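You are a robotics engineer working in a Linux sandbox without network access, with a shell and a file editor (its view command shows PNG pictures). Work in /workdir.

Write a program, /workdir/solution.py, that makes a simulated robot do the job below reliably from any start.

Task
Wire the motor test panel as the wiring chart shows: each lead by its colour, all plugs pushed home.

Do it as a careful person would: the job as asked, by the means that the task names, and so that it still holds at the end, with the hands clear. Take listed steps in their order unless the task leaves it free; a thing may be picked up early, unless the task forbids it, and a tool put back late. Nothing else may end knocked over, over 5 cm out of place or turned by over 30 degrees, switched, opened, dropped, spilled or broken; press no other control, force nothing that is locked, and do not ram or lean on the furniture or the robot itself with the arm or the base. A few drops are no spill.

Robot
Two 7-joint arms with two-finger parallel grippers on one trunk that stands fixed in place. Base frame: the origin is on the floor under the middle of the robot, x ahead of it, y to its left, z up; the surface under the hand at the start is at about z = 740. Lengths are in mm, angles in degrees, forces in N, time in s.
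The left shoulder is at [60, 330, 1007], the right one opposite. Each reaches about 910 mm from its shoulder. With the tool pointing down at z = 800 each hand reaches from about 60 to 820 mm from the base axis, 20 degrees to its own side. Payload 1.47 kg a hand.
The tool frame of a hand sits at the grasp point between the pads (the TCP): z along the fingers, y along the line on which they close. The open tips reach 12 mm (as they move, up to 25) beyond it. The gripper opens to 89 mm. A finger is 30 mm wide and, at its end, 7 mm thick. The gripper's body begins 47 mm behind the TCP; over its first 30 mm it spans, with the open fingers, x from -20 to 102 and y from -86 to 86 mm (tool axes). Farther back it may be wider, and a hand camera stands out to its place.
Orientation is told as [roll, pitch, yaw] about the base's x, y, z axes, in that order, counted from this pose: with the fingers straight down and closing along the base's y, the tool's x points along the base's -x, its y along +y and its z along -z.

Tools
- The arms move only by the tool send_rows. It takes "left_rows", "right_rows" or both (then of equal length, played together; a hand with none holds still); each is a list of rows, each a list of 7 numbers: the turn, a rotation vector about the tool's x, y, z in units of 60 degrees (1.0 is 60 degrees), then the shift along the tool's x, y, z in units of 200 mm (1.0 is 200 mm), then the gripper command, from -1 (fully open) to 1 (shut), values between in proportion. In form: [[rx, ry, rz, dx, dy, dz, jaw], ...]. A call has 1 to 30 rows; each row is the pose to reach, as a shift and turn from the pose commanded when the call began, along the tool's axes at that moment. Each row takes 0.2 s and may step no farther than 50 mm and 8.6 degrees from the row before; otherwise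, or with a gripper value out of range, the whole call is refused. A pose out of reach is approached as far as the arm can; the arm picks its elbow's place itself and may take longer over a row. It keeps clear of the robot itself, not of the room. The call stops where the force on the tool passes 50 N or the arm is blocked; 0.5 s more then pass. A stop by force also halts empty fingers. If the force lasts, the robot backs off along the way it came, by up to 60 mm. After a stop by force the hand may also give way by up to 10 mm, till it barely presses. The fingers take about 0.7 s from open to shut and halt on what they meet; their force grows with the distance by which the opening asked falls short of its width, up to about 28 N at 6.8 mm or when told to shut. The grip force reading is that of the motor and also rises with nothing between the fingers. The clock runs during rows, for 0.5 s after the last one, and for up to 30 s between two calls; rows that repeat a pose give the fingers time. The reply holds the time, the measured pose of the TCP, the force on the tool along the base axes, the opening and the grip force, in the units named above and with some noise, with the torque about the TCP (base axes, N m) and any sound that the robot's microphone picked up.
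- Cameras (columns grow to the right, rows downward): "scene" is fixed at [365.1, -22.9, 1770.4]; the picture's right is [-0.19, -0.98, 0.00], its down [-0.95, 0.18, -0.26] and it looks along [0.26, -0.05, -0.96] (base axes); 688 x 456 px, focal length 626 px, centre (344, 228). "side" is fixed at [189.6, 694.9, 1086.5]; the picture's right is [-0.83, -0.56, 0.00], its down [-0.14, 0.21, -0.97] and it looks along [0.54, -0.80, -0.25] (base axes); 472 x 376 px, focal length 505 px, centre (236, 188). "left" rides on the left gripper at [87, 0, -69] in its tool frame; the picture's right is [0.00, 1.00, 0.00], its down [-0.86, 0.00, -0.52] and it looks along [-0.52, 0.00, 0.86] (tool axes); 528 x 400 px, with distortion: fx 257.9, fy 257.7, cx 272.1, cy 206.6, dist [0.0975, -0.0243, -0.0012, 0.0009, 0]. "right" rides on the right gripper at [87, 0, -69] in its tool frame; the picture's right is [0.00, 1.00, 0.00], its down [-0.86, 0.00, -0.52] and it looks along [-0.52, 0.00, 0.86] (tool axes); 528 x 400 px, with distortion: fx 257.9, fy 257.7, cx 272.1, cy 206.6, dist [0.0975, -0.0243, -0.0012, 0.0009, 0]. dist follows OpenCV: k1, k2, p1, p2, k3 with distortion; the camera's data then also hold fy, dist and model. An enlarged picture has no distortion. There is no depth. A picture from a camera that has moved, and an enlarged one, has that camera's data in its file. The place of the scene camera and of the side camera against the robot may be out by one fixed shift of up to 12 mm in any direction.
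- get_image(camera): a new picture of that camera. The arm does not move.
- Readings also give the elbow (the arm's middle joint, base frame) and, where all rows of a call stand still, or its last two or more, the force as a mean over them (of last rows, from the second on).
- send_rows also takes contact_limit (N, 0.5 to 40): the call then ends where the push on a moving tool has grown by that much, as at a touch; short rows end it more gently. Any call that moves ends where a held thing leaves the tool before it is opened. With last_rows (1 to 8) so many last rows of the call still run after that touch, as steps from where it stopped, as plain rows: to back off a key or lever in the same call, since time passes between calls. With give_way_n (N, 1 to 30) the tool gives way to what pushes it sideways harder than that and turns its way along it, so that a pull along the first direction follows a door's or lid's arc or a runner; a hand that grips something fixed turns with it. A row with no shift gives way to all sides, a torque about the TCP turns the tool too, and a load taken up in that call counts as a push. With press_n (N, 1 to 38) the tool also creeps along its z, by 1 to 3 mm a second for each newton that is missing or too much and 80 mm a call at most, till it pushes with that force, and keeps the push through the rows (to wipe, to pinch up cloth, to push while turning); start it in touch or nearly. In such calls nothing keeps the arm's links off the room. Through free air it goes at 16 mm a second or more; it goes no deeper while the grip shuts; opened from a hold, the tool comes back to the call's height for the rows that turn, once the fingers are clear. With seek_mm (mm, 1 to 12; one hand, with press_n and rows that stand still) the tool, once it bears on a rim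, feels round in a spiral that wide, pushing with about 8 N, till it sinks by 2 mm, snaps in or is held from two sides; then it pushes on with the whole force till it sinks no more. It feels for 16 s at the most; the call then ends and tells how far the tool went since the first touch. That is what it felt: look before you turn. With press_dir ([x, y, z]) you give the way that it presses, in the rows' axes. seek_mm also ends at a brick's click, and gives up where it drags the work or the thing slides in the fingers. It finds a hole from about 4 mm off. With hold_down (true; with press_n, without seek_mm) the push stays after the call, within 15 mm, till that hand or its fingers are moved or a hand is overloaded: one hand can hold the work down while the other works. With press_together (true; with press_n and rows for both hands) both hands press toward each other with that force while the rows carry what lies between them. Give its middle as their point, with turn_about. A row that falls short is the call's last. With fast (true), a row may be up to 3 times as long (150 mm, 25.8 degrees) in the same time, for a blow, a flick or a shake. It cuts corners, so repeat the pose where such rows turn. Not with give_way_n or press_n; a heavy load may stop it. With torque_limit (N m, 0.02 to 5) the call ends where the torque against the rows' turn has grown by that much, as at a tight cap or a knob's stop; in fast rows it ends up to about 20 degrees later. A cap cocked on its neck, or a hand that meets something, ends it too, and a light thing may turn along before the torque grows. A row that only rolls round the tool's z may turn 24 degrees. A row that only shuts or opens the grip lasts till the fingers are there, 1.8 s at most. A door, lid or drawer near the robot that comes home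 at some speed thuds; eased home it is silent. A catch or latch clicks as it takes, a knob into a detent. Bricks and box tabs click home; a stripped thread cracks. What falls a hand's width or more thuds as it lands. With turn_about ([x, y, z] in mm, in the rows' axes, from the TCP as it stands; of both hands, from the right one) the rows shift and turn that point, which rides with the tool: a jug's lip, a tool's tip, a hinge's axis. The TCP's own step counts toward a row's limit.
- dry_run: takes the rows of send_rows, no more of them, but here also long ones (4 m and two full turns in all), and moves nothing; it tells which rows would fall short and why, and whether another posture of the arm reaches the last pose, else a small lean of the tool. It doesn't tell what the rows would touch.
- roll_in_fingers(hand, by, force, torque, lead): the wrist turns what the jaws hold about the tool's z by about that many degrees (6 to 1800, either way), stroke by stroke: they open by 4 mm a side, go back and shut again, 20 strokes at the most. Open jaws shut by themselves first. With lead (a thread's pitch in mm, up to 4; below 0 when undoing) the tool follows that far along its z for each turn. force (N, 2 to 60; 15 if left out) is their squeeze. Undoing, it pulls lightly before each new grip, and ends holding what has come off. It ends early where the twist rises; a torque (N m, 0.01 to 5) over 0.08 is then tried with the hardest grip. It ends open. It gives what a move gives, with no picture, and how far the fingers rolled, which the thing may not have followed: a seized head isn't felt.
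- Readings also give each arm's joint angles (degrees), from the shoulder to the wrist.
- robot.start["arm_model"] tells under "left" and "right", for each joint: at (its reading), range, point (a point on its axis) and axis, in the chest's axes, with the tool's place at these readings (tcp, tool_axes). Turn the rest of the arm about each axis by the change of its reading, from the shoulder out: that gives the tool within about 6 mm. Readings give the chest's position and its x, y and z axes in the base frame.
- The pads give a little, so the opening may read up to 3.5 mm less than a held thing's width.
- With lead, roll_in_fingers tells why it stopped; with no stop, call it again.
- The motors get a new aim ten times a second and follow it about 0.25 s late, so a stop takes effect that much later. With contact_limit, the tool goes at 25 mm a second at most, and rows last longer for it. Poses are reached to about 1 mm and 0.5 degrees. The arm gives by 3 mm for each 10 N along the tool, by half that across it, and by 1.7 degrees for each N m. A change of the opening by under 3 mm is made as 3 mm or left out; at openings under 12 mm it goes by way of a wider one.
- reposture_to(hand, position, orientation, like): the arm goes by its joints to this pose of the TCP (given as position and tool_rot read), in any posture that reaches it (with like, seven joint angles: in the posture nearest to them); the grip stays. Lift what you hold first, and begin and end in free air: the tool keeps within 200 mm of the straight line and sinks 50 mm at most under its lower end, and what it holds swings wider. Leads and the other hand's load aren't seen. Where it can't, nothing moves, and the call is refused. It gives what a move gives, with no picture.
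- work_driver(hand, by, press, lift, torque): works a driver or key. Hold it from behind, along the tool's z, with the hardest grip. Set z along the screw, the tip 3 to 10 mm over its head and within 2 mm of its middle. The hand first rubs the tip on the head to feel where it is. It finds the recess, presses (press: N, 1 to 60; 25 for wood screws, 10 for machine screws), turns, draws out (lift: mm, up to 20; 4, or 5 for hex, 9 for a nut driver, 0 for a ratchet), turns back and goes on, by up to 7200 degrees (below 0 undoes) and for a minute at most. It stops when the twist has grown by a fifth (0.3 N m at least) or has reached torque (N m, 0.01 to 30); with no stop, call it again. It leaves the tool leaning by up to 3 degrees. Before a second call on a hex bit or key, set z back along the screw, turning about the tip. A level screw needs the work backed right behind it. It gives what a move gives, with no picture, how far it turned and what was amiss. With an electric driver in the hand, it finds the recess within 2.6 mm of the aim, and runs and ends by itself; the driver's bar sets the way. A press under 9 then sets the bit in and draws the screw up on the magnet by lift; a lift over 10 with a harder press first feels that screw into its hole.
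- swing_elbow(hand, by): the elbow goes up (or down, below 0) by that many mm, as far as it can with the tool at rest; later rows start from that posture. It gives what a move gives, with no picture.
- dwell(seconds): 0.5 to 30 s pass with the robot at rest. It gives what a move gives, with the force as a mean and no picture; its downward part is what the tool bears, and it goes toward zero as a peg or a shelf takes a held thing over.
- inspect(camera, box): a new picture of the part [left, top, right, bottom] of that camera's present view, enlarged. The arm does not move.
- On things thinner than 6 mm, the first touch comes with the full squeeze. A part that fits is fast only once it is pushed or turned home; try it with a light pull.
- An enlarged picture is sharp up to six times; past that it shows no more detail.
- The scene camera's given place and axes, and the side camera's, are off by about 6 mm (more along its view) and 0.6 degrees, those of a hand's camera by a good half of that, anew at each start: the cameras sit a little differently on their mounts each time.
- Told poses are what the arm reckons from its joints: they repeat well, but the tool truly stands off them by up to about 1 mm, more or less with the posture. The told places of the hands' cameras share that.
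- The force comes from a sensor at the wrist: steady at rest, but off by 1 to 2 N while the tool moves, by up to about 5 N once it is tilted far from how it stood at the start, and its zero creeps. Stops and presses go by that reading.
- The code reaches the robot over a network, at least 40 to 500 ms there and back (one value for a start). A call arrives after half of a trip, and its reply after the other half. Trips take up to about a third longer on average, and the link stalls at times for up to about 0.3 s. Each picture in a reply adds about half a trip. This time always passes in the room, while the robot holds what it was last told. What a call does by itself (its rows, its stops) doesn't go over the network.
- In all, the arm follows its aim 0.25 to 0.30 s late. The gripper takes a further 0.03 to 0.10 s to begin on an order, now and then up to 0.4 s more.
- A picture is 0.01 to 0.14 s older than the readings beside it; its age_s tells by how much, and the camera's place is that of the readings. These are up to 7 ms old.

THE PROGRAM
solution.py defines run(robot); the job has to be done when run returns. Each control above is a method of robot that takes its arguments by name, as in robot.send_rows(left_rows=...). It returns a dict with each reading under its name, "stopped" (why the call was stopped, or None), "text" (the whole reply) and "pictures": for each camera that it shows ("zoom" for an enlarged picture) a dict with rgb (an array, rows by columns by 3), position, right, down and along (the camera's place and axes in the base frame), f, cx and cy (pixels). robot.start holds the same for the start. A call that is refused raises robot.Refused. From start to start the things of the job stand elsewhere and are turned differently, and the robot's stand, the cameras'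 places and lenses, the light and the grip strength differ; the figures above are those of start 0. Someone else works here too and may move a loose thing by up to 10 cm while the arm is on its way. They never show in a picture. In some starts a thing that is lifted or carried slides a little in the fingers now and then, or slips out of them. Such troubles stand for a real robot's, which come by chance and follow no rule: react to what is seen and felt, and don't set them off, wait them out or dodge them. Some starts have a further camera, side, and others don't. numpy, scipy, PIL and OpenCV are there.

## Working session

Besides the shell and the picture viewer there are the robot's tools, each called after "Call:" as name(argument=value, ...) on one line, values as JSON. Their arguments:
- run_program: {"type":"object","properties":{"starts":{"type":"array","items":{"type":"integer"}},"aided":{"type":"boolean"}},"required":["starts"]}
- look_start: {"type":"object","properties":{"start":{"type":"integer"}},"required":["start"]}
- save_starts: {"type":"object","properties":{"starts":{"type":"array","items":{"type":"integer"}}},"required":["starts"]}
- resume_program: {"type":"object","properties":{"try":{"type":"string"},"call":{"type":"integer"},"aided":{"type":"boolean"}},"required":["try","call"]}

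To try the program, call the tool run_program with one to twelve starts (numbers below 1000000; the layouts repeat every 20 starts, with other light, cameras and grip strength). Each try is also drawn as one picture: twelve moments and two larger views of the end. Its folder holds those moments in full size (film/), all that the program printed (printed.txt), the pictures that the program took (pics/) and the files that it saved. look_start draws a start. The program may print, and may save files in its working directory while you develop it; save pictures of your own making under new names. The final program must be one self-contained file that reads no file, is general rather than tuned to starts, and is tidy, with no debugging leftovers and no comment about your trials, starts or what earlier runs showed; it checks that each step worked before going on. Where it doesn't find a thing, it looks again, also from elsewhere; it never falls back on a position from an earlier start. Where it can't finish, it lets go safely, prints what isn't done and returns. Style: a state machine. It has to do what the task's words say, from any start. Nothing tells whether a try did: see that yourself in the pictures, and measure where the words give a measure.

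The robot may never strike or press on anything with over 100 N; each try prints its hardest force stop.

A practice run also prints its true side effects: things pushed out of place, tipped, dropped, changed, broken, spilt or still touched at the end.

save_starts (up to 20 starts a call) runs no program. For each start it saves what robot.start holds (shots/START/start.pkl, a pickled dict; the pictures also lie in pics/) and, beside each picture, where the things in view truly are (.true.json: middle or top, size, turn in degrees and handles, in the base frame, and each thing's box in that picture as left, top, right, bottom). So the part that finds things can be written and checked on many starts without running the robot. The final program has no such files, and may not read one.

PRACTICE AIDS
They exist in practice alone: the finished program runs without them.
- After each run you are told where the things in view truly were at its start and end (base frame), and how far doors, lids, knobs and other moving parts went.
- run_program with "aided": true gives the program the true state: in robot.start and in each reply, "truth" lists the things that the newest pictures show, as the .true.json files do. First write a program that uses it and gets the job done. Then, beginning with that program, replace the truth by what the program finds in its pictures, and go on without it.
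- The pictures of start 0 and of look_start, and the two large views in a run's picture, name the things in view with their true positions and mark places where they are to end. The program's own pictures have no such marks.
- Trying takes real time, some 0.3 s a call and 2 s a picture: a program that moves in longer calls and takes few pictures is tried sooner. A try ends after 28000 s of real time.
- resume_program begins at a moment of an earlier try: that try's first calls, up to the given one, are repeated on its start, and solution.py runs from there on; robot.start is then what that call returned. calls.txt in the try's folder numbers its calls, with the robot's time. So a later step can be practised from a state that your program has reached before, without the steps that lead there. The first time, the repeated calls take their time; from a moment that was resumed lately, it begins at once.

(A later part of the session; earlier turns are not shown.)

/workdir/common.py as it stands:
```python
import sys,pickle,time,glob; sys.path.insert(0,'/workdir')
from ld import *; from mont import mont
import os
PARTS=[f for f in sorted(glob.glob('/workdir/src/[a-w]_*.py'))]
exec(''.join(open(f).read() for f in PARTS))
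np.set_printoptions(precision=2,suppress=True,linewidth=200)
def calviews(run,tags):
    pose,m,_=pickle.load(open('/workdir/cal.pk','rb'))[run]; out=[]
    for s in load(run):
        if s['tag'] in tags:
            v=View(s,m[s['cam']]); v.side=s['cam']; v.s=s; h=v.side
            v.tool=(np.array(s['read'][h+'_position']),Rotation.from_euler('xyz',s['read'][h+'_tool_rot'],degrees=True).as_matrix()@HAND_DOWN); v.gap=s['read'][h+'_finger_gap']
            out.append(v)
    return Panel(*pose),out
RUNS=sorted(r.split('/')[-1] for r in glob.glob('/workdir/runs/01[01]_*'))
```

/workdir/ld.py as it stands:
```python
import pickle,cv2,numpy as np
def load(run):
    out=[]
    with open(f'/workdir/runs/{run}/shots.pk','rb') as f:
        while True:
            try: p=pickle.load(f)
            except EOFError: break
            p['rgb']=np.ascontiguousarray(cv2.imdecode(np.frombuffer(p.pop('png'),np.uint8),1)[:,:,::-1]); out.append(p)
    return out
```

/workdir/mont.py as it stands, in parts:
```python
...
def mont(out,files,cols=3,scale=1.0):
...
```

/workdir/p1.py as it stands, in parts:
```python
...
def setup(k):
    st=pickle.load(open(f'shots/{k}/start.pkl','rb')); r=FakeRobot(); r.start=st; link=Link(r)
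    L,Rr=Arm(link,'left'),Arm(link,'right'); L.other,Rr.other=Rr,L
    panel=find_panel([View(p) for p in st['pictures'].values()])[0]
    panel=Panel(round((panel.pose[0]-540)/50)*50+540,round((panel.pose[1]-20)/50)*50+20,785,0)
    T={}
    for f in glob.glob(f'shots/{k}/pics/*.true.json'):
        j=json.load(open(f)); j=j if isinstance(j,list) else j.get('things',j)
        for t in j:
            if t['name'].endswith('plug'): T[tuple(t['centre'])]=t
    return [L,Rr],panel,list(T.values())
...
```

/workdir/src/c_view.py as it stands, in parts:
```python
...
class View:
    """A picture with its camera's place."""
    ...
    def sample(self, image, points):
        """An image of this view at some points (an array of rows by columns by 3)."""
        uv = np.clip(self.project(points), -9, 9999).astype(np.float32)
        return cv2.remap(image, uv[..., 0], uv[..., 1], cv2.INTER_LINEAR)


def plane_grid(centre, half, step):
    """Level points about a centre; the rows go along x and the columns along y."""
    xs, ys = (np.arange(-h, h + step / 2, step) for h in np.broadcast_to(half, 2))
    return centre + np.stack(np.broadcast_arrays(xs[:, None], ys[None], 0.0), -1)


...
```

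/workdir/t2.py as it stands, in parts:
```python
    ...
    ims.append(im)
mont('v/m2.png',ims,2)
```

View /workdir/runs/013_start0/film.png

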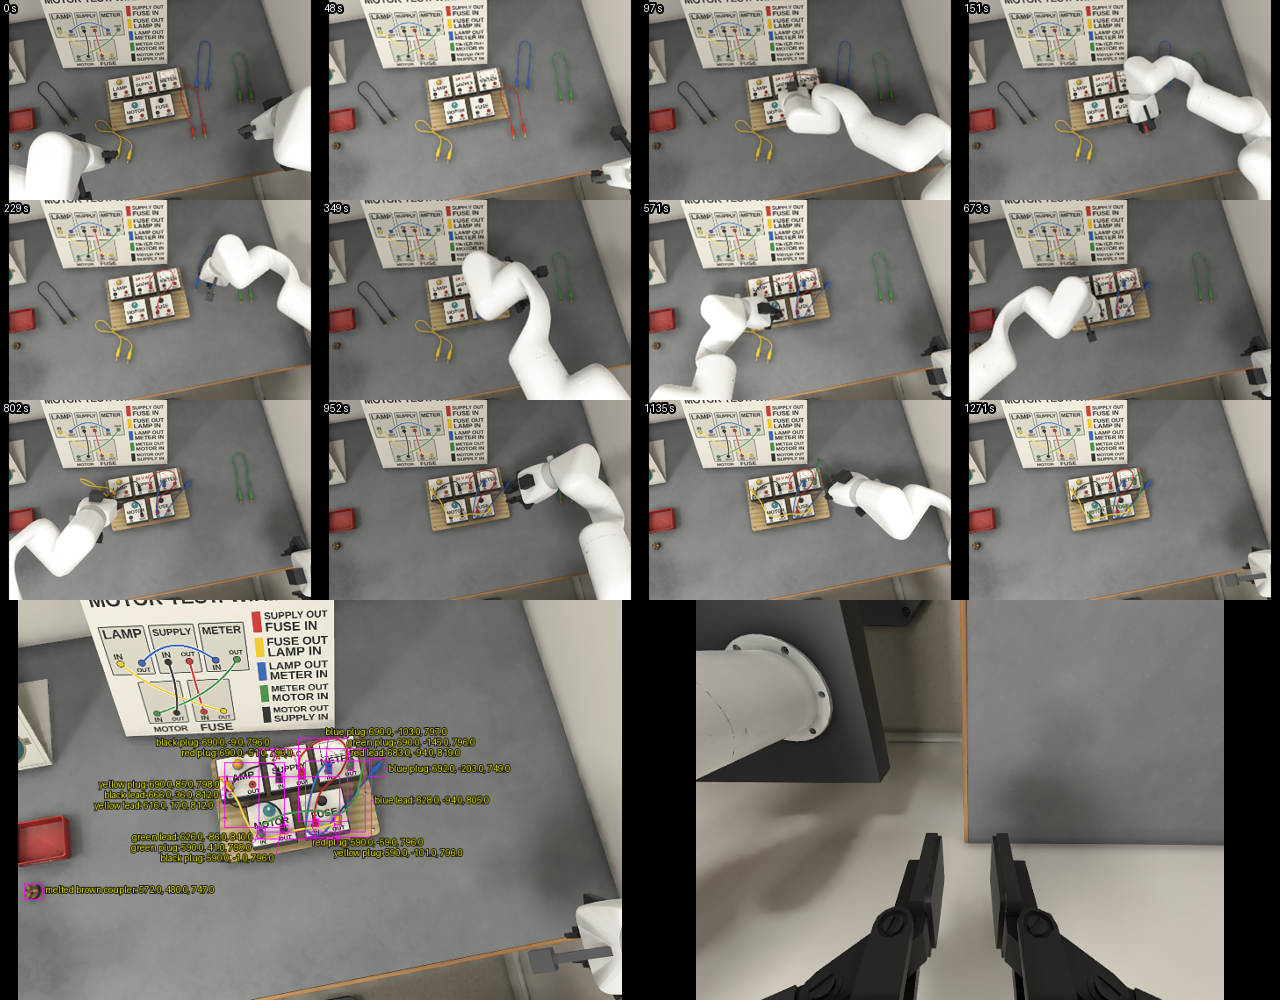

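```bash
cd /workdir && cat runs/013_start0/printed.txt | cut -c1-200 | sed -n '230,460p' | grep -v "^-- .*\(FIND\|PLAN\|CHOOSE\)" | grep -v "spot 0.8. fit 0.86 at \[ 692"
```

```text
   plan left Grasp(angle=35, station=29.5, flipped=False, gap=26.0, cost=0.0) cost 1.9 [457.3 -20.6 744.4] -132 -> None
-- 642s #418 TAKE yellow LAMP IN
   refit 0.86 moved [1.2 2.2 0. ] at [456.5 -20.6 744.4] h-132 p1 err [ 1.5  0.4 -1.6] tilt 90
   down: touched True short 1.2 off [0.7 0.1 1.2]
   gap 11.5
   hold 0.86 tip [ 8.3  0.8 53.4] angle 34.1 side 0.5 at [455.4 -21.5 790.2] h-133 p-0 err [ 0.4 -0.5 -3.8] tilt 87
-- 664s #431 CARRY yellow LAMP IN
   carry cost 1.0 to heading 165 top 882
-- 678s #436 ENTER yellow LAMP IN
   hold 0.76 tip [ 8.8  0.6 53.2] angle 35.5 side -1.1 at [689.7  87.1 837.8] h-146 p-88 err [ 5.7  0.1 -0.2] tilt 2
   hole from 0: [0. 0. 0.]
   probe 0 0: at [0.4 0.8 0.1] F [-1.8  1.2  3.8]
   probe 0 0: at [0.6 0.8 0. ] F [-1.7  1.1  4.3]
   probe 0 0: at [0.7 0.7 0.1] F [-1.7  1.2  7.7]
   probe 1.7 0: at [-1.4  1.   0.1] F [-1.9  1.3  4.8]
   probe 1.7 0: at [-1.2  0.8  0. ] F [-0.4  0.8  4.2]
   probe 1.7 0: at [-1.2  0.9  0.1] F [-1.4  1.8  7.5]
   probe -1.7 0: at [ 1.6 -1.5  0.1] F [-0.4  0.2  0.5]
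   probe -1.7 0: at [ 1.8 -1.7  0. ] F [-2.2  1.6  4.8]
   probe -1.7 0: at [ 1.8 -1.6  0.1] F [-1.6  1.8  7. ]
   probe 0.9 1.5: at [ 0.3  1.9 -0.2] F [-1.   0.5  3.8]
   probe 0.9 1.5: at [ 0.5  1.8 -0.2] F [-1.7  1.   5.2]
   probe 0.9 1.5: at [ 0.6  1.8 -0.1] F [-1.3  1.3  7.6]
   probe -0.9 -1.5: at [ 0.9 -2.  -0.2] F [ 0.5 -0.1  0.8]
   probe -0.9 -1.5: at [ 1.1 -2.1 -0.2] F [-1.4  1.   4.8]
   probe -0.9 -1.5: at [ 1.3 -2.1 -0.2] F [-2.7  1.7  7.9]
   probe -0.9 1.5: at [ 1.1  1.4 -0.3] F [-0.  -0.2  0.3]
   probe -0.9 1.5: at [ 1.2  1.4 -0.3] F [-2.1  1.1  5. ]
   probe -0.9 1.5: at [ 1.2  1.5 -0.3] F [-3.5  1.9  8.2]
   probe 0.9 -1.5: at [-0.7 -1.  -0.1] F [0.  0.1 0.7]
   probe 0.9 -1.5: at [-0.6 -1.  -0.1] F [-1.9  1.3  5. ]
   probe 0.9 -1.5: at [-0.5 -1.  -0.1] F [-3.2  2.1  8.1]
   probe 3.3 0: at [-3.3  1.2 -2.7] F [-0.3  0.5  2.5]
   probe 3.3 0: at [-3.3  1.2 -2.7] F [-2.   1.7  7.4]
   probe -3.3 0: at [ 3.8 -1.2  0. ] F [ 1.2 -0.2  2.8]
   probe -3.3 0: at [ 5.6 -1.1 -3.3] F [ 2.9 -0.5  2.8]
   probe -3.3 0: at [ 5.8 -1.1 -5.2] F [1.1 0.3 4.8]
-- 769s #505 PUSH yellow LAMP IN
   push 5.2 F [1.1 0.3 4.8] 
   push 5.7 F [-0.2  1.   7.2] 
   push 8.8 F [1.1 0.4 6.7] 
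   push 8.8 F [-0.8  1.4  9.8] 
   push 8.9 F [-1.9  1.3 12.4] 
   push 9.0 F [-1.6  1.6 15.8] 
   push 8.9 F [-0.9  1.7 17.8] 
   push 8.9 F [ 0.2  0.8 19.2] 
   push 11.3 F [ 0.9  0.4 19.1] 
   push 13.5 F [ 1.2  0.4 18.8] 
   push 13.9 F [-1.1  1.3 21.8] 
   push 14.1 F [-0.4  0.2 22.7] 
   push 15.0 F [-0.4 -0.  24.2] heard: snap
-- 785s #517 RELEASE yellow LAMP IN
   snapped True free True at [688.9  86.1 795.9] h-180 p-90 err [-1.1  1.1 -2.1] tilt 1
   spot 0.63 fit 0.74 at [701.6 149.2 737.6] h47 p-15 err [  5.6   6.2 -11.4] tilt 75
   plan left Grasp(angle=90, station=29.5, flipped=True, gap=26.0, cost=0.0) cost 8.3 [699.6 147.1 738.4] 47 -> (array([662.7, 215.9, 745.9]), 30)
-- 807s #534 TAKE yellow FUSE OUT
   refit 0.86 moved [-2.7  0.2  0.2] at [699.4 149.1 738.3] h37 p-4 err [ 5.4  4.1 -8.7] tilt 84
   down: touched True short 5.3 off [ 0.6 -0.3  5.3]
   spot 0.89 fit 0.84 at [682.  145.5 745.3] h24 p-1 err [ 2.   0.5 -0.7] tilt 90
   plan left Grasp(angle=90, station=10, flipped=True, gap=26.0, cost=0.0) cost 8.3 [679.2 144.3 745.3] 24 -> (array([662.7, 215.9, 745.9]), 30)
-- 836s #553 TAKE yellow FUSE OUT
   refit 0.86 moved [ 2.   0.6 -1.1] at [684.  146.2 744.3] h24 p1 err [ 4.   1.2 -1.7] tilt 90
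   down: touched False short 0.1 off [0.8 0.4 0.1]
   gap 11.5
   hold 0.81 tip [-9.1  0.2 24.2] angle -89.6 side -0.7 at [683.7 146.9 788.7] h23 p1 err [ 3.7  1.9 -2.3] tilt 88
-- 852s #562 LAY yellow FUSE OUT
   carry cost 0.6 to heading 211 top 815
   laid 0.86 moved [-1.1 -3.  -1.4] at [663.6 215.1 744.5] h48 p0 err [ 2.6  1.1 -1.5] tilt 90
   plan right Grasp(angle=35, station=29.5, flipped=False, gap=26.0, cost=0.0) cost 2.4 [661.6 212.9 744.5] 48 -> None
-- 869s #572 TAKE yellow FUSE OUT
   refit 0.84 moved [-2.8 -0.8  0.1] at [660.8 214.3 744.6] h48 p0 err [-0.2  0.3 -1.4] tilt 90
   down: touched True short -0.6 off [ 0.1 -0.1 -0.6]
   gap 12.5
   hold 0.84 tip [ 8.6 -0.8 51. ] angle 36.5 side -0.1 at [660.5 214.6 789.3] h48 p2 err [-0.5  0.6 -2.7] tilt 90
-- 892s #584 CARRY yellow FUSE OUT
   carry cost 1.8 to heading 270 top 927
-- 913s #589 ENTER yellow FUSE OUT
   hold 0.77 tip [ 8.6 -0.5 51. ] angle 37.3 side -0.1 at [ 589.9 -100.2  837.1] h-91 p-89 err [-0.1  2.8 -0.9] tilt 1
   hole from 1: [-0.5 -0.  -0. ]
   probe 0 0: at [-0.3  0.6 -2.9] F [0.5 1.3 0.6]
   probe 0 0: at [-0.   0.8 -4.7] F [-0.9  0.9  3.6]
-- 923s #597 PUSH yellow FUSE OUT
   push 4.7 F [-0.9  0.9  3.6] 
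   push 5.1 F [-2.   0.7  6.5] 
   push 5.9 F [-1.6  0.7  8.3] 
   push 8.6 F [0.4 1.2 6.7] 
   push 9.3 F [-0.3  0.8  8.6] 
   push 10.6 F [-1.   0.3 11. ] 
   push 11.6 F [-1.9 -0.1 12.7] 
   push 11.6 F [-1.4  0.2 15. ] 
   push 12.1 F [-2.   0.  17.4] 
   push 12.8 F [-1.6  0.1 18.6] 
   push 17.2 F [ 0.1  0.9 16.3] heard: snap
-- 937s #607 RELEASE yellow FUSE OUT
   snapped True free True at [ 590.2 -100.8  795.9] h-180 p-90 err [ 0.2  0.2 -0.1] tilt 1
   spot 0.86 fit 0.83 at [ 595.8 -431.   745.7] h174 p1 err [-0.2  1.  -0.3] tilt 90
   spot 0.83 fit 0.84 at [ 600.3 -388.2  745.5] h174 p1 err [-0.7  0.8 -0.5] tilt 90
   plan right Grasp(angle=90, station=29.5, flipped=True, gap=26.0, cost=0.0) cost 7.1 [ 603.3 -388.6  745.4] 174 -> (array([ 632. , -239.4,  745.9]), 90)
-- 956s #624 TAKE green METER OUT
   refit 0.86 moved [-0.7  0.1 -1.2] at [ 599.7 -388.1  744.3] h174 p0 err [-1.3  0.9 -1.7] tilt 90
   down: touched False short 0.1 off [-0.4  0.1  0.1]
   gap 11.5
   hold 0.74 tip [-30.6  -0.3  23.8] angle -90.9 side 0.3 at [ 598.3 -387.2  788.6] h174 p1 err [-2.7  0.8 -1.4] tilt 90
-- 975s #634 LAY green METER OUT
   carry cost 0.4 to heading 270 top 816
   laid 0.00 moved [-3.7 -4.6 -0. ] at [ 627.8 -241.1  745.7] h101 p-3 err [-2.2 -1.1 -0.3] tilt 90
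   spot 0.90 fit 0.86 at [ 582.9 -438.7  745.3] h-167 p0 err [ 0.9 -1.7 -0.7] tilt 90
   spot 0.83 fit 0.84 at [ 629.4 -240.3  745.6] h124 p0 err [-0.6 -0.3 -0.4] tilt 90
   plan right Grasp(angle=90, station=29.5, flipped=True, gap=26.0, cost=0.0) cost 6.5 [ 631.1 -242.8  745.5] 124 -> (array([ 562. , -240.1,  745.9]), 120)
-- 996s #652 TAKE green METER OUT
   refit 0.86 moved [-0.2  2.3 -1.1] at [ 629.3 -238.   744.5] h124 p0 err [-0.7  2.  -1.5] tilt 90
   down: touched False short -0.2 off [ 0.2  0.2 -0.2]
   gap 11.5
   hold 0.68 tip [-31.   -0.2  23.7] angle -91.2 side 0.3 at [ 629.5 -236.   787.8] h124 p1 err [-1.5  3.  -2.2] tilt 90
-- 1012s #661 LAY green METER OUT
   carry cost 0.0 to heading -60 top 816
   laid 0.84 moved [ 1.4 -3.4 -1.2] at [ 561.1 -241.6  744.7] h141 p0 err [ 0.1  0.4 -1.3] tilt 90
   plan right Grasp(angle=90, station=29.5, flipped=True, gap=26.0, cost=0.0) cost 6.5 [ 563.4 -243.5  744.7] 141 -> (array([ 527. , -240.4,  745.9]), 120)
-- 1028s #671 TAKE green METER OUT
   refit 0.86 moved [-1.6  1.3 -1. ] at [ 559.5 -240.3  743.7] h141 p1 err [-1.5  1.7 -2.3] tilt 90
   down: touched False short 0.8 off [-0.1 -0.3  0.8]
   gap 11.5
   hold 0.79 tip [-30.3  -0.3  23.6] angle -90.1 side 0.5 at [ 558.2 -239.2  788.4] h142 p1 err [-2.8  2.8 -2.6] tilt 90
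-- 1042s #680 LAY green METER OUT
   carry cost 0.1 to heading -60 top 815
   laid 0.85 moved [ 1.6 -3.5 -0.6] at [ 526.1 -242.3  745.3] h147 p-0 err [ 0.1  0.7 -0.7] tilt 90
   plan right Grasp(angle=35, station=29.5, flipped=False, gap=26.0, cost=0.0) cost 2.1 [ 528.6 -244.   745.3] 147 -> None
-- 1058s #690 TAKE green METER OUT
   refit 0.84 moved [-0.3  0.2 -0.8] at [ 525.8 -242.2  744.6] h147 p1 err [-0.2  0.8 -1.4] tilt 90
   down: touched True short 0.4 off [ 0.1 -0.1  0.4]
   gap 11.5
   hold 0.81 tip [ 8.5 -0.4 51.8] angle 36.0 side -0.2 at [ 525.3 -242.5  789.7] h148 p2 err [-0.7  0.5 -1.3] tilt 90
-- 1080s #703 CARRY green METER OUT
   carry cost 1.4 to heading 210 top 882
   posture off by 16.0 0.0
-- 1093s #709 ENTER green METER OUT
   hold 0.84 tip [ 8.5 -0.  51.5] angle 36.7 side -0.2 at [ 691.  -143.5  838.4] h-154 p-89 err [ 1.   0.5 -0.6] tilt 1
   hole from 0: [0. 0. 0.]
   probe 0 0: at [-0.4 -0.8 -0.7] F [ 0.1 -0.7  0.1]
   probe 0 0: at [-0.6 -0.3 -2.2] F [-0.2 -0.6 -0.1]
   probe 0 0: at [-0.4 -0.5 -4.5] F [-0.5 -1.2  2.2]
   probe 0 0: at [-0.6 -0.5 -5.2] F [-1.6 -1.4  5.5]
-- 1103s #717 PUSH green METER OUT
   push 5.2 F [-1.6 -1.4  5.5] 
   push 6.0 F [-2.  -1.4  7.1] 
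   push 9.1 F [ 0.6 -0.1  5.6] 
   push 9.5 F [-0.2 -0.4  7.8] 
   push 9.8 F [-1.1 -0.9 10.1] 
   push 10.4 F [-1.3 -0.7 12.6] 
   push 11.1 F [-0.5 -0.8 14. ] 
   push 11.6 F [-1.  -0.2 16.6] 
   push 12.1 F [-1.8 -0.4 18.3] 
   push 12.6 F [-1.3 -0.9 20.2] 
   push 12.7 F [-1.5 -0.4 21.7] 
   push 16.6 F [ 1.6  0.4 18.8] heard: snap
-- 1118s #728 RELEASE green METER OUT
   snapped True free True at [ 691.1 -143.9  795.9] h-180 p-90 err [ 1.1  1.1 -0.1] tilt 1
   spot 0.80 fit 0.85 at [ 643.  -314.4  745.8] h-132 p-2 err [ 1.   1.6 -0.2] tilt 90
   plan right Grasp(angle=90, station=29.5, flipped=False, gap=26.0, cost=0.0) cost 12.0 [ 645.  -312.1  745.9] -132 -> (array([ 492.4, -275.8,  745.9]), -150)
-- 1139s #745 TAKE green MOTOR IN
   refit 0.86 moved [ 0.1 -0.5 -0.9] at [ 643.1 -314.8  745. ] h-132 p0 err [ 1.1  1.2 -1. ] tilt 90
   down: touched False short -0.0 off [ 0.2  0.8 -0. ]
   gap 12.5
   hold 0.84 tip [29.1 -0.7 23.9] angle 89.1 side -0.5 at [ 643.7 -314.5  789.8] h-132 p-0 err [ 1.7  1.5 -1.2] tilt 90
-- 1160s #756 LAY green MOTOR IN
   carry cost 0.1 to heading 210 top 814
   laid 0.00 moved [ 0.5  0.6 -0. ] at [ 490.3 -276.7  745.9] h-149 p0 err [-42.7 -17.7  -0.1] tilt 90
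   spot 0.86 fit 0.84 at [ 535.7 -256.5  745.6] h-170 p-2 err [-1.3  0.5 -0.4] tilt 90
   plan right Grasp(angle=42, station=29.5, flipped=False, gap=26.0, cost=1.2) cost 6.0 [ 538.7 -256.   745.7] -170 -> None
-- 1182s #773 TAKE green MOTOR IN
   refit 0.85 moved [ 0.6 -0.7 -0.2] at [ 536.3 -257.2  745.5] h-170 p0 err [-0.7 -0.2 -0.5] tilt 90
   down: touched True short -0.7 off [-0.3  0.  -0.7]
   gap 11.5
   hold 0.84 tip [13.5 -0.4 50.3] angle 43.0 side -0.0 at [ 536.6 -257.5  789.8] h-170 p1 err [-0.4 -0.5 -0.2] tilt 90
-- 1205s #785 CARRY green MOTOR IN
   carry cost 1.6 to heading 135 top 928
-- 1226s #790 ENTER green MOTOR IN
   hold 0.72 tip [13.8 -0.6 50.2] angle 44.8 side -0.6 at [589.8  40.8 837.8] h152 p-88 err [ 0.8 -1.2 -0.2] tilt 0
   hole from 0: [0. 0. 0.]
   probe 0 0: at [-0.1 -0.6 -2.9] F [ 0.1 -0.9  0.4]
   probe 0 0: at [-0.1 -0.4 -4.7] F [-0.4 -1.2  2.4]
-- 1233s #796 PUSH green MOTOR IN
   push 4.7 F [-0.4 -1.2  2.4] 
   push 5.3 F [-1.  -1.7  4.7] 
   push 6.0 F [-1.4 -1.1  6.8] 
   push 8.2 F [ 0.5 -0.7  5.9] 
   push 9.6 F [-0.  -1.   7.3] 
   push 9.6 F [-0.2 -0.3  9.7] 
   push 9.6 F [-1.2 -1.1 12.6] 
   push 11.5 F [-0.7 -1.4 14.2] 
   push 11.9 F [-0.  -0.5 16.2] 
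   push 12.5 F [-0.5 -0.9 18.2] 
   push 13.6 F [-0.9 -1.4 19.5] 
   push 14.3 F [-0.3 -1.7 21.4] 
   push 16.2 F [ 0.1 -0.6 21.8] 
   push 18.7 F [ 0.5 -0.2 21.4] 
-- 1251s #809 RELEASE green MOTOR IN
   snapped False free True at [589.3  41.2 795.9] h-180 p-90 err [-0.7  0.2 -2.1] tilt 1
-- 1268s #819 FINISH green MOTOR IN
Not done: the blue lead is not plugged into LAMP OUT.
Not done: the green lead is not plugged into MOTOR IN.
```

```bash
cd /workdir && cat > t6.py <<'E'
from common import *
ims=[]
for s in load('013_start0'):
    if s['tag']=='RELEASE' and s['cam']!='scene':
        im=s['rgb'][:,:,::-1].copy()
        T=[(t['name'],t['centre']) for t in s['truth'] if 'plug' in t['name'] and t['centre'][2]>790]
        print(s['n'],im.shape,T)
        cv2.putText(im,str(s['n']),(5,20),0,0.7,(255,0,255),2); ims.append(im)
mont('v/m.png',ims,3,0.8)
E
python3 t6.py
```

```text
87 (399, 528, 3) [('red plug', [690.0, -51.0, 796.0])]
135 (399, 528, 3) [('red plug', [590.0, -59.0, 796.0]), ('red plug', [690.0, -51.0, 796.0])]
203 (399, 528, 3) [('red plug', [590.0, -59.0, 796.0]), ('red plug', [690.0, -51.0, 796.0]), ('blue plug', [690.0, -103.0, 797.0])]
317 (399, 528, 3) [('red plug', [590.0, -59.0, 796.0]), ('red plug', [690.0, -51.0, 796.0]), ('blue plug', [690.0, -103.0, 797.0]), ('black plug', [690.0, -9.0, 796.0])]
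389 (399, 528, 3) [('red plug', [590.0, -59.0, 796.0]), ('red plug', [690.0, -51.0, 796.0]), ('blue plug', [690.0, -103.0, 797.0]), ('black plug', [590.0, -1.0, 796.0]), ('black plug', [690.0, -9.0, 796.0])]
525 (399, 528, 3) [('red plug', [590.0, -59.0, 796.0]), ('red plug', [690.0, -51.0, 796.0]), ('yellow plug', [690.0, 85.0, 798.0]), ('blue plug', [690.0, -103.0, 797.0]), ('black plug', [590.0, -1.0, 796.0]), ('black plug', [690.0, -9.0, 796.0])]
614 (399, 528, 3) [('red plug', [590.0, -59.0, 796.0]), ('red plug', [690.0, -51.0, 796.0]), ('yellow plug', [690.0, 85.0, 798.0]), ('yellow plug', [590.0, -101.0, 796.0]), ('blue plug', [690.0, -103.0, 797.0]), ('black plug', [590.0, -1.0, 796.0]), ('black plug', [690.0, -9.0, 796.0])]
736 (399, 528, 3) [('red plug', [590.0, -59.0, 796.0]), ('red plug', [690.0, -51.0, 796.0]), ('yellow plug', [690.0, 85.0, 798.0]), ('yellow plug', [590.0, -101.0, 796.0]), ('blue plug', [690.0, -103.0, 797.0]), ('green plug', [690.0, -145.0, 796.0]), ('black plug', [590.0, -1.0, 796.0]), ('black plug', [690.0, -9.0, 796.0])]
817 (399, 528, 3) [('red plug', [590.0, -59.0, 796.0]), ('red plug', [690.0, -51.0, 796.0]), ('yellow plug', [690.0, 85.0, 798.0]), ('yellow plug', [590.0, -101.0, 796.0]), ('blue plug', [690.0, -103.0, 797.0]), ('green plug', [690.0, -145.0, 796.0]), ('green plug', [590.0, 41.0, 798.0]), ('black plug', [590.0, -1.0, 796.0]), ('black plug', [690.0, -9.0, 796.0])]
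```

View /workdir/v/m.png

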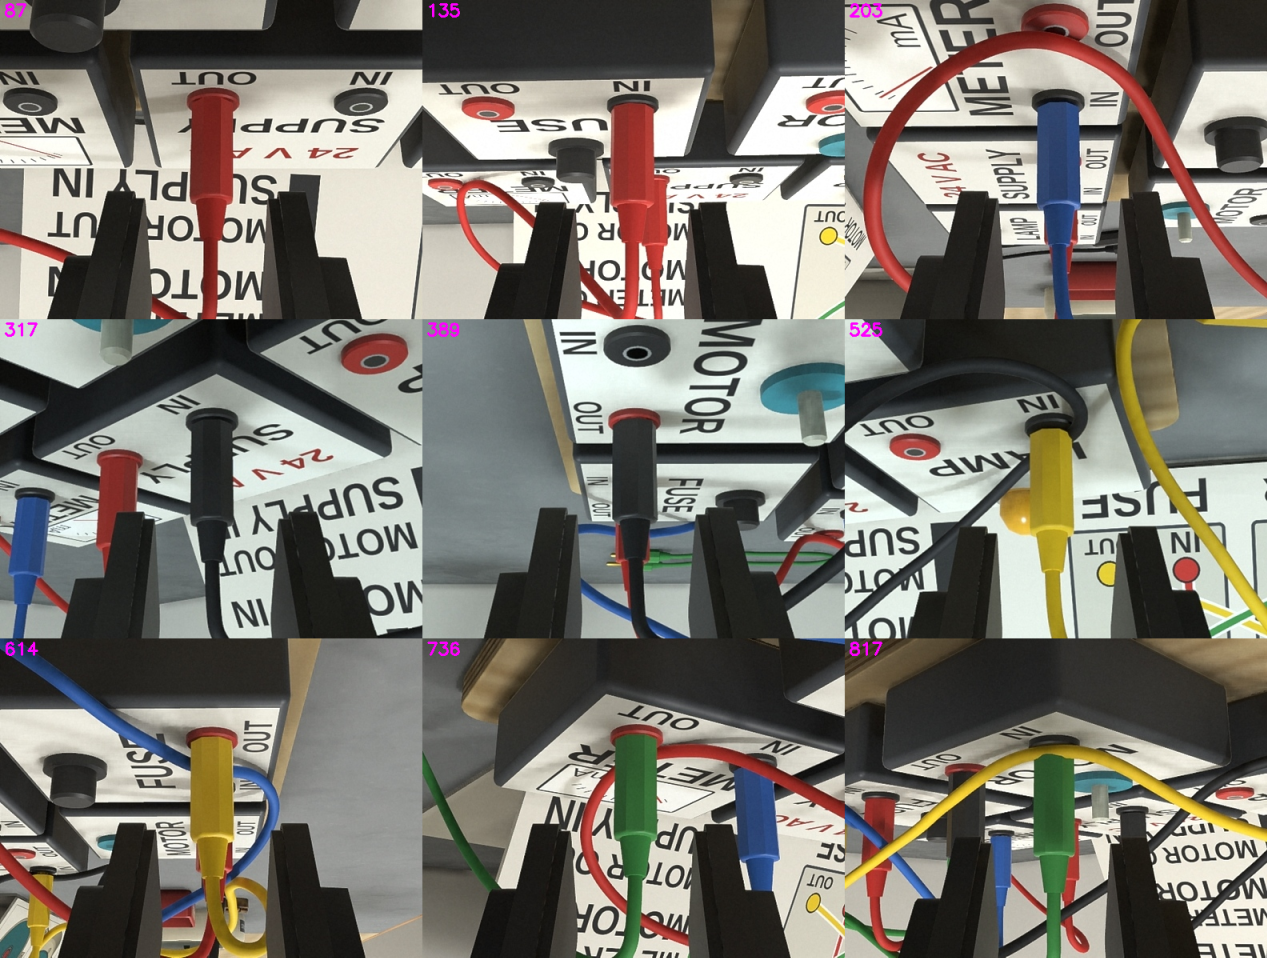

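```bash
cd /workdir && for k in 1 7 9; do echo == $k; cat runs/013_start$k/printed.txt | cut -c1-170 | grep -v "^-- .*\(FIND\|PLAN\|CHOOSE\|CARRY\|PUSH\|RELEASE\|LAY\)" | grep -v "probe\|refit\|  gap\|carry cost" | awk '/push/{l=$0;next}{if(l)print l;l="";print}' | sed 's/Grasp(angle=//; s/station=//; s/flipped=//; s/array//' | uniq | tail -60; done
```

```text
== 1
-- 0s #2 SURVEY None None
   panel [540.3 -80.2 784.   -0.2] {'left': ([-3.3, -0. ,  3.9,  0.1,  0.2,  0.6]), 'right': array([ 0.8, -0.8, -5. ,  0. ,  0. , -0.2])} 0.21 [10, 10, 10, 10, 9, 10
   spot 0.77 fit 0.85 at [ 367.2 -244.7  744.4] h155 p0 err [-0.8  0.3 -1.6] tilt 90
   spot 0.76 fit 0.85 at [ 352.1 -285.9  744.5] h155 p0 err [-0.9  0.1 -1.5] tilt 90
   plan right 35, 29.5, False, gap=26.0, cost=0.0) cost 0.5 [ 369.9 -246.   744.4] 155 -> None
-- 60s #46 TAKE red SUPPLY OUT
   down: touched True short 1.0 off [ 0.5 -0.5  1. ]
   hold 0.83 tip [ 7.9  0.1 53. ] angle 35.5 side 0.3 at [ 366.5 -244.9  788.8] h155 p1 err [-0.5  0.1 -1.2] tilt 90
-- 93s #61 ENTER red SUPPLY OUT
   hold 0.86 tip [ 7.9  0.2 53.2] angle 36.3 side 0.2 at [ 589.4 -102.2  836.4] h132 p-89 err [ 1.4 -3.2 -1.6] tilt 0
   hole from 4: [-0.2 -0.5  0. ]
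   push 15.5 F [-0.2 -0.5 14.4] heard: snap
   snapped True free True at [ 590.1 -101.8  795. ] h-180 p-90 err [ 0.1 -0.8 -1. ] tilt 1
   spot 0.83 fit 0.86 at [ 354.9 -276.   744.2] h-156 p0 err [-1.1 -0.  -1.8] tilt 90
   plan right 35, 29.5, False, gap=26.0, cost=0.0) cost 0.6 [ 357.6 -274.8  744.2] -156 -> None
-- 132s #93 TAKE red FUSE IN
   down: touched True short 0.3 off [ 0.1 -0.5  0.3]
   hold 0.77 tip [ 7.8  0.1 51.1] angle 35.8 side 0.1 at [ 354.8 -276.9  789.4] h-156 p1 err [-1.2  0.1 -1.6] tilt 90
   posture off by 16.0 1.0
-- 164s #109 ENTER red FUSE IN
   hold 0.71 tip [ 8.3 -0.2 50.9] angle 37.4 side -0.3 at [ 490.3 -109.   836.8] h-141 p-89 err [ 2.3  0.  -1.2] tilt 1
   hole from 3: [ 0.2 -0.2  0.3]
   push 13.7 F [-2.6 -2.8 44.3] 
   snapped False free True at [ 490.5 -109.2  795.3] h-180 p-90 err [ 0.5 -0.2 -2.7] tilt 1
-- 206s #139 FINISH red FUSE IN
Not done: the red lead is not plugged into FUSE IN.
Not done: the blue lead is not plugged into METER IN.
Not done: the blue lead is not plugged into LAMP OUT.
Not done: the black lead is not plugged into SUPPLY IN.
Not done: the black lead is not plugged into MOTOR OUT.
Not done: the yellow lead is not plugged into LAMP IN.
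Not done: the yellow lead is not plugged into FUSE OUT.
Not done: the green lead is not plugged into METER OUT.
Not done: the green lead is not plugged into MOTOR IN.
== 7
-- 0s #2 SURVEY None None
   panel [639.5  69.9 785.1   0.2] {'left': ([-1.8,  1.8, -3. , -0.1, -0. ,  0.1]), 'right': array([ 0.8,  1.6, -5.9,  0.1, -0.1,  0.2])} 0.14 [9, 9, 9, 10, 7, 10, 1
   spot 0.84 fit 0.81 at [ 493.2 -253.6  746. ] h156 p0 err [ 0.2  0.4 -0. ] tilt 90
   spot 0.83 fit 0.80 at [ 510.4 -214.2  746.1] h156 p0 err [-0.6 -0.2  0.1] tilt 90
   plan right 35, 29.5, False, gap=26.0, cost=0.0) cost 0.7 [ 513.2 -215.4  746.1] 156 -> None
-- 48s #42 TAKE red SUPPLY OUT
   no route
   spot 0.86 fit 0.81 at [ 492.9 -253.5  745.7] h156 p0 err [-0.1  0.5 -0.3] tilt 90
   spot 0.86 fit 0.83 at [ 510.3 -214.1  746.1] h156 p0 err [-0.7 -0.1  0.1] tilt 90
   plan right 35, 29.5, False, gap=26.0, cost=0.0) cost 0.6 [ 513.  -215.3  746.1] 156 -> None
-- 64s #55 TAKE red SUPPLY OUT
   down: touched True short -0.8 off [ 0.2  0.2 -0.8]
   hold 0.78 tip [ 8.7 -0.3 51.3] angle 35.6 side 0.0 at [ 510.5 -214.1  790.3] h156 p1 err [-0.5 -0.1 -0.7] tilt 90
-- 100s #72 ENTER red SUPPLY OUT
   hold 0.80 tip [ 8.7 -0.5 52.1] angle 35.4 side -0.0 at [689.6  49.1 837.3] h-13 p-90 err [ 0.6 -0.9 -0.7] tilt 1
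   hole from 5: [-0.2 -0.  -0.8]
   push 16.2 F [ 0.7  0.1 11.9] heard: snap
   snapped True free True at [689.4  49.1 795.3] h-180 p-90 err [-0.6  0.1 -0.7] tilt 1
   spot 0.87 fit 0.84 at [ 567.2 -194.1  746.1] h-134 p0 err [ 0.2 -0.1  0.1] tilt 90
   plan right 90, 29.5, True, gap=26.0, cost=0.0) cost 6.5 [ 569.3 -191.9  746.1] -134 -> (([ 665.5, -210. ,  746.1]), -60)
-- 138s #104 TAKE red FUSE IN
   down: touched False short 0.3 off [0.3 0.1 0.3]
   hold 0.78 tip [-31.2  -0.5  24.5] angle -91.3 side 0.2 at [ 565.1 -194.   788.5] h-134 p2 err [-1.9 -1.  -2.5] tilt 90
   laid 0.85 moved [-2.4 -0.6 -0.6] at [ 664.6 -213.2  745.4] h-61 p-0 err [-0.4 -0.2 -0.6] tilt 90
   plan right 35, 29.5, False, gap=26.0, cost=0.0) cost 0.6 [ 663.1 -210.6  745.4] -61 -> None
-- 168s #123 TAKE red FUSE IN
   down: touched False short -1.9 off [-0.3 -0.5 -1.9]
   hold 0.82 tip [10.3 -0.6 50.5] angle 35.6 side -0.3 at [ 665.2 -213.6  789.4] h-61 p1 err [ 0.2  0.4 -0.6] tilt 90
-- 201s #139 ENTER red FUSE IN
   hold 0.78 tip [10.6 -0.5 50.5] angle 37.1 side -0.6 at [589.2  41.2 837.2] h-87 p-88 err [ 0.2  1.2 -0.8] tilt 0
   hole from 3: [ 0.6 -0.7  0. ]
   push 16.9 F [ 0.4  1.2 14.5] heard: snap
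   snapped True free True at [590.3  40.  796.1] h-180 p-90 err [ 0.3 -1.   0.1] tilt 1
   spot 0.90 fit 0.85 at [484.2 -41.4 745.5] h-161 p2 err [ 0.2  0.6 -0.5] tilt 90
   spot 0.86 fit 0.84 at [470.3  -0.7 745.3] h-161 p2 err [-0.7  0.3 -0.7] tilt 90
   plan left 90, 29.5, False, gap=26.0, cost=0.0) cost 5.7 [487.  -40.5 745.4] -161 -> (([ 490.3, -140.6,  746.1]), -90)
-- 241s #174 TAKE blue METER IN
   down: touched False short -0.5 off [ 0.5  0.1 -0.5]
   hold 0.77 tip [28.1 -0.7 24.3] angle 89.0 side -1.1 at [485.7 -41.4 788. ] h-160 p-1 err [ 1.7  0.6 -3. ] tilt 90
   laid 0.82 moved [-1.1 -1.6 -0.9] at [ 489.2 -145.2  745.3] h-90 p4 err [-0.8 -0.2 -0.7] tilt 90
   plan right 35, 29.5, False, gap=26.0, cost=0.0) cost 0.3 [ 489.2 -142.2  745.1] -90 -> None
-- 275s #194 TAKE blue METER IN
   down: touched True short 0.8 off [-0.   0.6  0.8]
   hold 0.84 tip [ 6.8 -0.4 53.7] angle 35.6 side -0.1 at [ 489.6 -146.3  787. ] h-90 p4 err [ 0.6 -0.3 -3. ] tilt 90
-- 307s #210 ENTER blue METER IN
   hold 0.66 tip [ 6.2  0.2 54.1] angle 35.5 side 0.4 at [689.7  -2.9 837.2] h158 p-90 err [-0.3  4.1 -0.8] tilt 3
   hole from 0: [0. 0. 0.]
   push 17.0 F [-3.3 -0.9 42.1] 
   snapped False free True at [689.8  -2.9 796.1] h-180 p-90 err [-0.2  0.1 -1.9] tilt 1
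-- 358s #248 FINISH blue METER IN
Not done: the blue lead is not plugged into METER IN.
Not done: the blue lead is not plugged into LAMP OUT.
Not done: the black lead is not plugged into SUPPLY IN.
Not done: the black lead is not plugged into MOTOR OUT.
Not done: the yellow lead is not plugged into LAMP IN.
Not done: the yellow lead is not plugged into FUSE OUT.
Not done: the green lead is not plugged into METER OUT.
Not done: the green lead is not plugged into MOTOR IN.
== 9
   hold 0.75 tip [-30.6  -0.2  22.8] angle -90.0 side -0.3 at [404.1 -45.2 789.2] h-166 p-0 err [-1.9 -0.2 -1.8] tilt 90
   laid 0.82 moved [ 2.3  3.9 -0.2] at [405.   22.7 745.6] h-148 p-0 err [ 0.   0.7 -0.4] tilt 90
   spot 0.81 fit 0.83 at [402.7 171.5 745.1] h177 p1 err [ 0.7 -0.5 -0.9] tilt 90
   spot 0.76 fit 0.82 at [405.  214.6 745.3] h177 p1 err [ 1.   0.6 -0.7] tilt 90
   plan left 35, 29.5, False, gap=26.0, cost=0.0) cost 0.6 [408.  214.4 745.3] 177 -> None
-- 760s #496 TAKE yellow LAMP IN
   no route
   spot 0.82 fit 0.84 at [402.7 171.5 745.1] h177 p1 err [ 0.7 -0.5 -0.9] tilt 90
   spot 0.76 fit 0.82 at [405.  214.6 745.1] h177 p1 err [ 1.   0.6 -0.9] tilt 90
   plan left 35, 29.5, False, gap=26.0, cost=0.0) cost 0.8 [408.  214.5 745.1] 177 -> None
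-- 768s #505 TAKE yellow LAMP IN
   down: touched True short 0.6 off [ 0.3 -0.3  0.6]
   hold 0.84 tip [ 7.6  0.1 52.2] angle 35.1 side 0.7 at [404.6 214.1 788.9] h177 p2 err [-0.4  0.1 -2.1] tilt 90
-- 806s #522 ENTER yellow LAMP IN
   hold 0.80 tip [ 7.4  0.4 52.4] angle 35.5 side -0.5 at [640.  135.5 836.6] h-131 p-89 err [ 2.   0.5 -0.4] tilt 1
   hole from 2: [-0.5  0.2  0.4]
   push 16.6 F [ 2.4 -0.  14.4] heard: snap
   snapped True free True at [640.  135.1 796.1] h-180 p-90 err [0.  0.1 0.1] tilt 1
   spot 0.84 fit 0.79 at [481.2 173.5 741.9] h177 p-4 err [ 1.2 -0.5 -4.1] tilt 90
   plan left 90, 29.5, False, gap=26.0, cost=0.0) cost 6.4 [484.1 173.4 742.2] 177 -> (([370.5,  90.5, 745.8]), -150)
-- 850s #555 TAKE yellow FUSE OUT
   down: touched True short 3.2 off [ 0.1 -0.2  3.2]
   spot 0.78 fit 0.82 at [480.5 173.5 742.5] h177 p4 err [ 0.5 -0.5 -3.5] tilt 90
   plan left 90, 29.5, False, gap=26.0, cost=0.0) cost 6.4 [483.5 173.3 742.3] 177 -> (([370.5,  90.5, 745.8]), -150)
-- 875s #572 TAKE yellow FUSE OUT
   down: touched True short 2.1 off [ 0.  -0.3  2.1]
   hold 0.85 tip [28.  -0.4 25.1] angle 91.4 side 0.1 at [484.2 172.8 786.1] h177 p-3 err [ 4.2 -0.2 -4.9] tilt 90
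   laid 0.76 moved [15.9 -2.2  0.5] at [383.5  87.4 746.3] h-163 p2 err [-0.5 -0.6  0.3] tilt 90
   plan left 42, 29.5, False, gap=26.0, cost=1.2) cost 2.4 [386.4  88.2 746.3] -163 -> None
-- 912s #592 TAKE yellow FUSE OUT
   down: touched True short -1.4 off [ 0.2  0.1 -1.4]
   hold 0.81 tip [14.2 -0.3 50.3] angle 42.5 side -0.0 at [384.2  87.5 790.6] h-164 p1 err [ 0.2 -0.5 -0.4] tilt 90
-- 948s #609 ENTER yellow FUSE OUT
   hold 0.80 tip [14.4 -0.2 50.2] angle 43.0 side -0.8 at [540.1 -49.8 837. ] h-103 p-89 err [ 1.1  1.2 -0. ] tilt 0
   hole from 1: [-0.1 -0.3 -0.3]
   push 15.7 F [-0.2  0.6 20.7] heard: snap
   snapped True free True at [540.1 -51.2 795.5] h-180 p-90 err [ 0.1 -0.2 -2.5] tilt 1
   spot 0.85 fit 0.82 at [ 581.5 -329.3  745.5] h-180 p-0 err [ 0.5 -0.3 -0.5] tilt 90
   spot 0.78 fit 0.83 at [ 581.8 -372.4  745.5] h-180 p0 err [ 0.8 -0.4 -0.5] tilt 90
   plan right 90, 29.5, True, gap=26.0, cost=0.0) cost 6.7 [ 584.5 -329.3  745.5] -180 -> (([ 579.8, -225. ,  745.8]), 120)
-- 993s #644 TAKE green METER OUT
   down: touched False short 0.1 off [0.4 0.4 0.1]
   hold 0.78 tip [-32.   -0.2  23.8] angle -90.8 side -0.2 at [ 577.9 -329.2  787.8] h-180 p0 err [-3.1  0.8 -2.2] tilt 90
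   laid 0.24 moved [-1.5 -9.7  0.2] at [ 576.2 -232.5  745.9] h134 p-2 err [-3.8 -4.5 -0.1] tilt 90
   spot 0.89 fit 0.83 at [ 580.6 -228.   745.3] h150 p0 err [ 0.6 -0.  -0.7] tilt 90
   spot 0.85 fit 0.86 at [ 579.3 -373.4  746. ] h-175 p-0 err [0.3 0.6 0. ] tilt 90
   plan right 42, 29.5, False, gap=26.0, cost=1.2) cost 5.7 [ 583.2 -229.5  745.3] 150 -> None
-- 1032s #671 TAKE green METER OUT
   down: touched True short 0.4 off [ 0.2 -0.1  0.4]
   hold 0.84 tip [13.8 -0.4 50.5] angle 44.1 side -0.1 at [ 579.7 -227.8  789.6] h149 p3 err [-0.3  0.2 -0.4] tilt 90
-- 1071s #688 ENTER green METER OUT
   hold 0.81 tip [13.  -1.1 50.8] angle 43.7 side -0.9 at [639.6 -94.7 836.9] h33 p-89 err [ 0.6  2.3 -0.1] tilt 2
   hole from 1: [0.6 0.3 0.4]
   push 18.7 F [-0.2 -0.1 24.3] 
   snapped False free True at [640.6 -94.8 796.2] h-180 p-90 err [ 0.6  1.2 -2.8] tilt 1
-- 1116s #718 FINISH green METER OUT
Not done: the blue lead is not plugged into LAMP OUT.
Not done: the black lead is not plugged into MOTOR OUT.
Not done: the green lead is not plugged into METER OUT.
Not done: the green lead is not plugged into MOTOR IN.
```

```bash
cd /workdir && cat > t6.py <<'E'
from common import *
ims=[]
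for r in (1,7,9):
  S=load(f'013_start{r}')
  L=[s for s in S if s['tag']=='RELEASE' and s['cam']!='scene']
  for s in L[-(2 if r<9 else 5):]:
        im=s['rgb'][:,:,::-1].copy()
        T=[(t['name'][:3],t['centre']) for t in s['truth'] if 'plug' in t['name'] and t['centre'][2]>796]
        print(r,s['n'],T)
        cv2.putText(im,f"{r}:{s['n']}",(5,20),0,0.7,(255,0,255),2); ims.append(im)
mont('v/m.png',ims,3,0.8)
E
python3 t6.py
```

```text
1 84 []
1 137 [('red', [490.0, -109.0, 798.0])]
7 164 []
7 246 [('blu', [690.0, -3.0, 798.0])]
9 197 [('red', [640.0, -1.0, 797.0])]
9 367 [('red', [640.0, -1.0, 797.0])]
9 546 [('red', [640.0, -1.0, 797.0])]
9 634 [('red', [640.0, -1.0, 797.0]), ('yel', [540.0, -51.0, 798.0])]
9 716 [('red', [640.0, -1.0, 797.0]), ('yel', [540.0, -51.0, 798.0]), ('gre', [640.0, -96.0, 799.0])]
```

View /workdir/v/m.png

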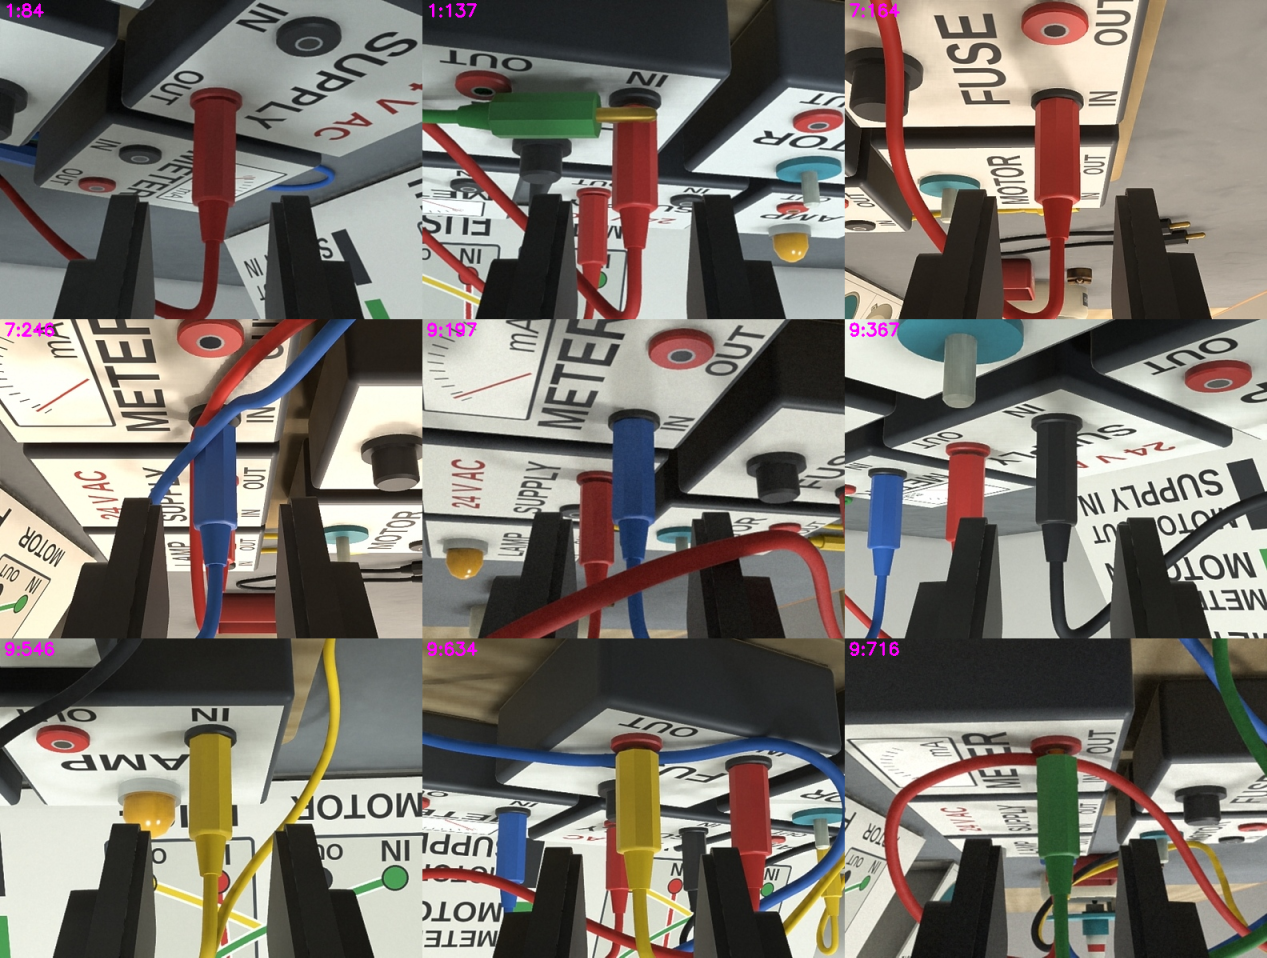

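```bash
cd /workdir && cat > t7.py <<'E'
from common import *
ims=[]
for k in range(20):
    st=pickle.load(open(f'shots/{k}/start.pkl','rb'))
    v=View(st['pictures']['scene'])
    g=plane_grid(np.array([560.,-40,745]),(270,520),2.0)[::-1,::-1]
    im=v.sample(v.rgb,g)[:,:,::-1].copy()
    im=np.clip(im.astype(float)*150/np.median(im),0,255).astype(np.uint8)
    cv2.putText(im,str(k),(5,20),0,0.7,(255,0,255),2); ims.append(im)
mont('v/m.png',ims[:12],3,1); mont('v/m2.png',ims[12:],3,1)
E
python3 t7.py
```

```text
(no output)
```

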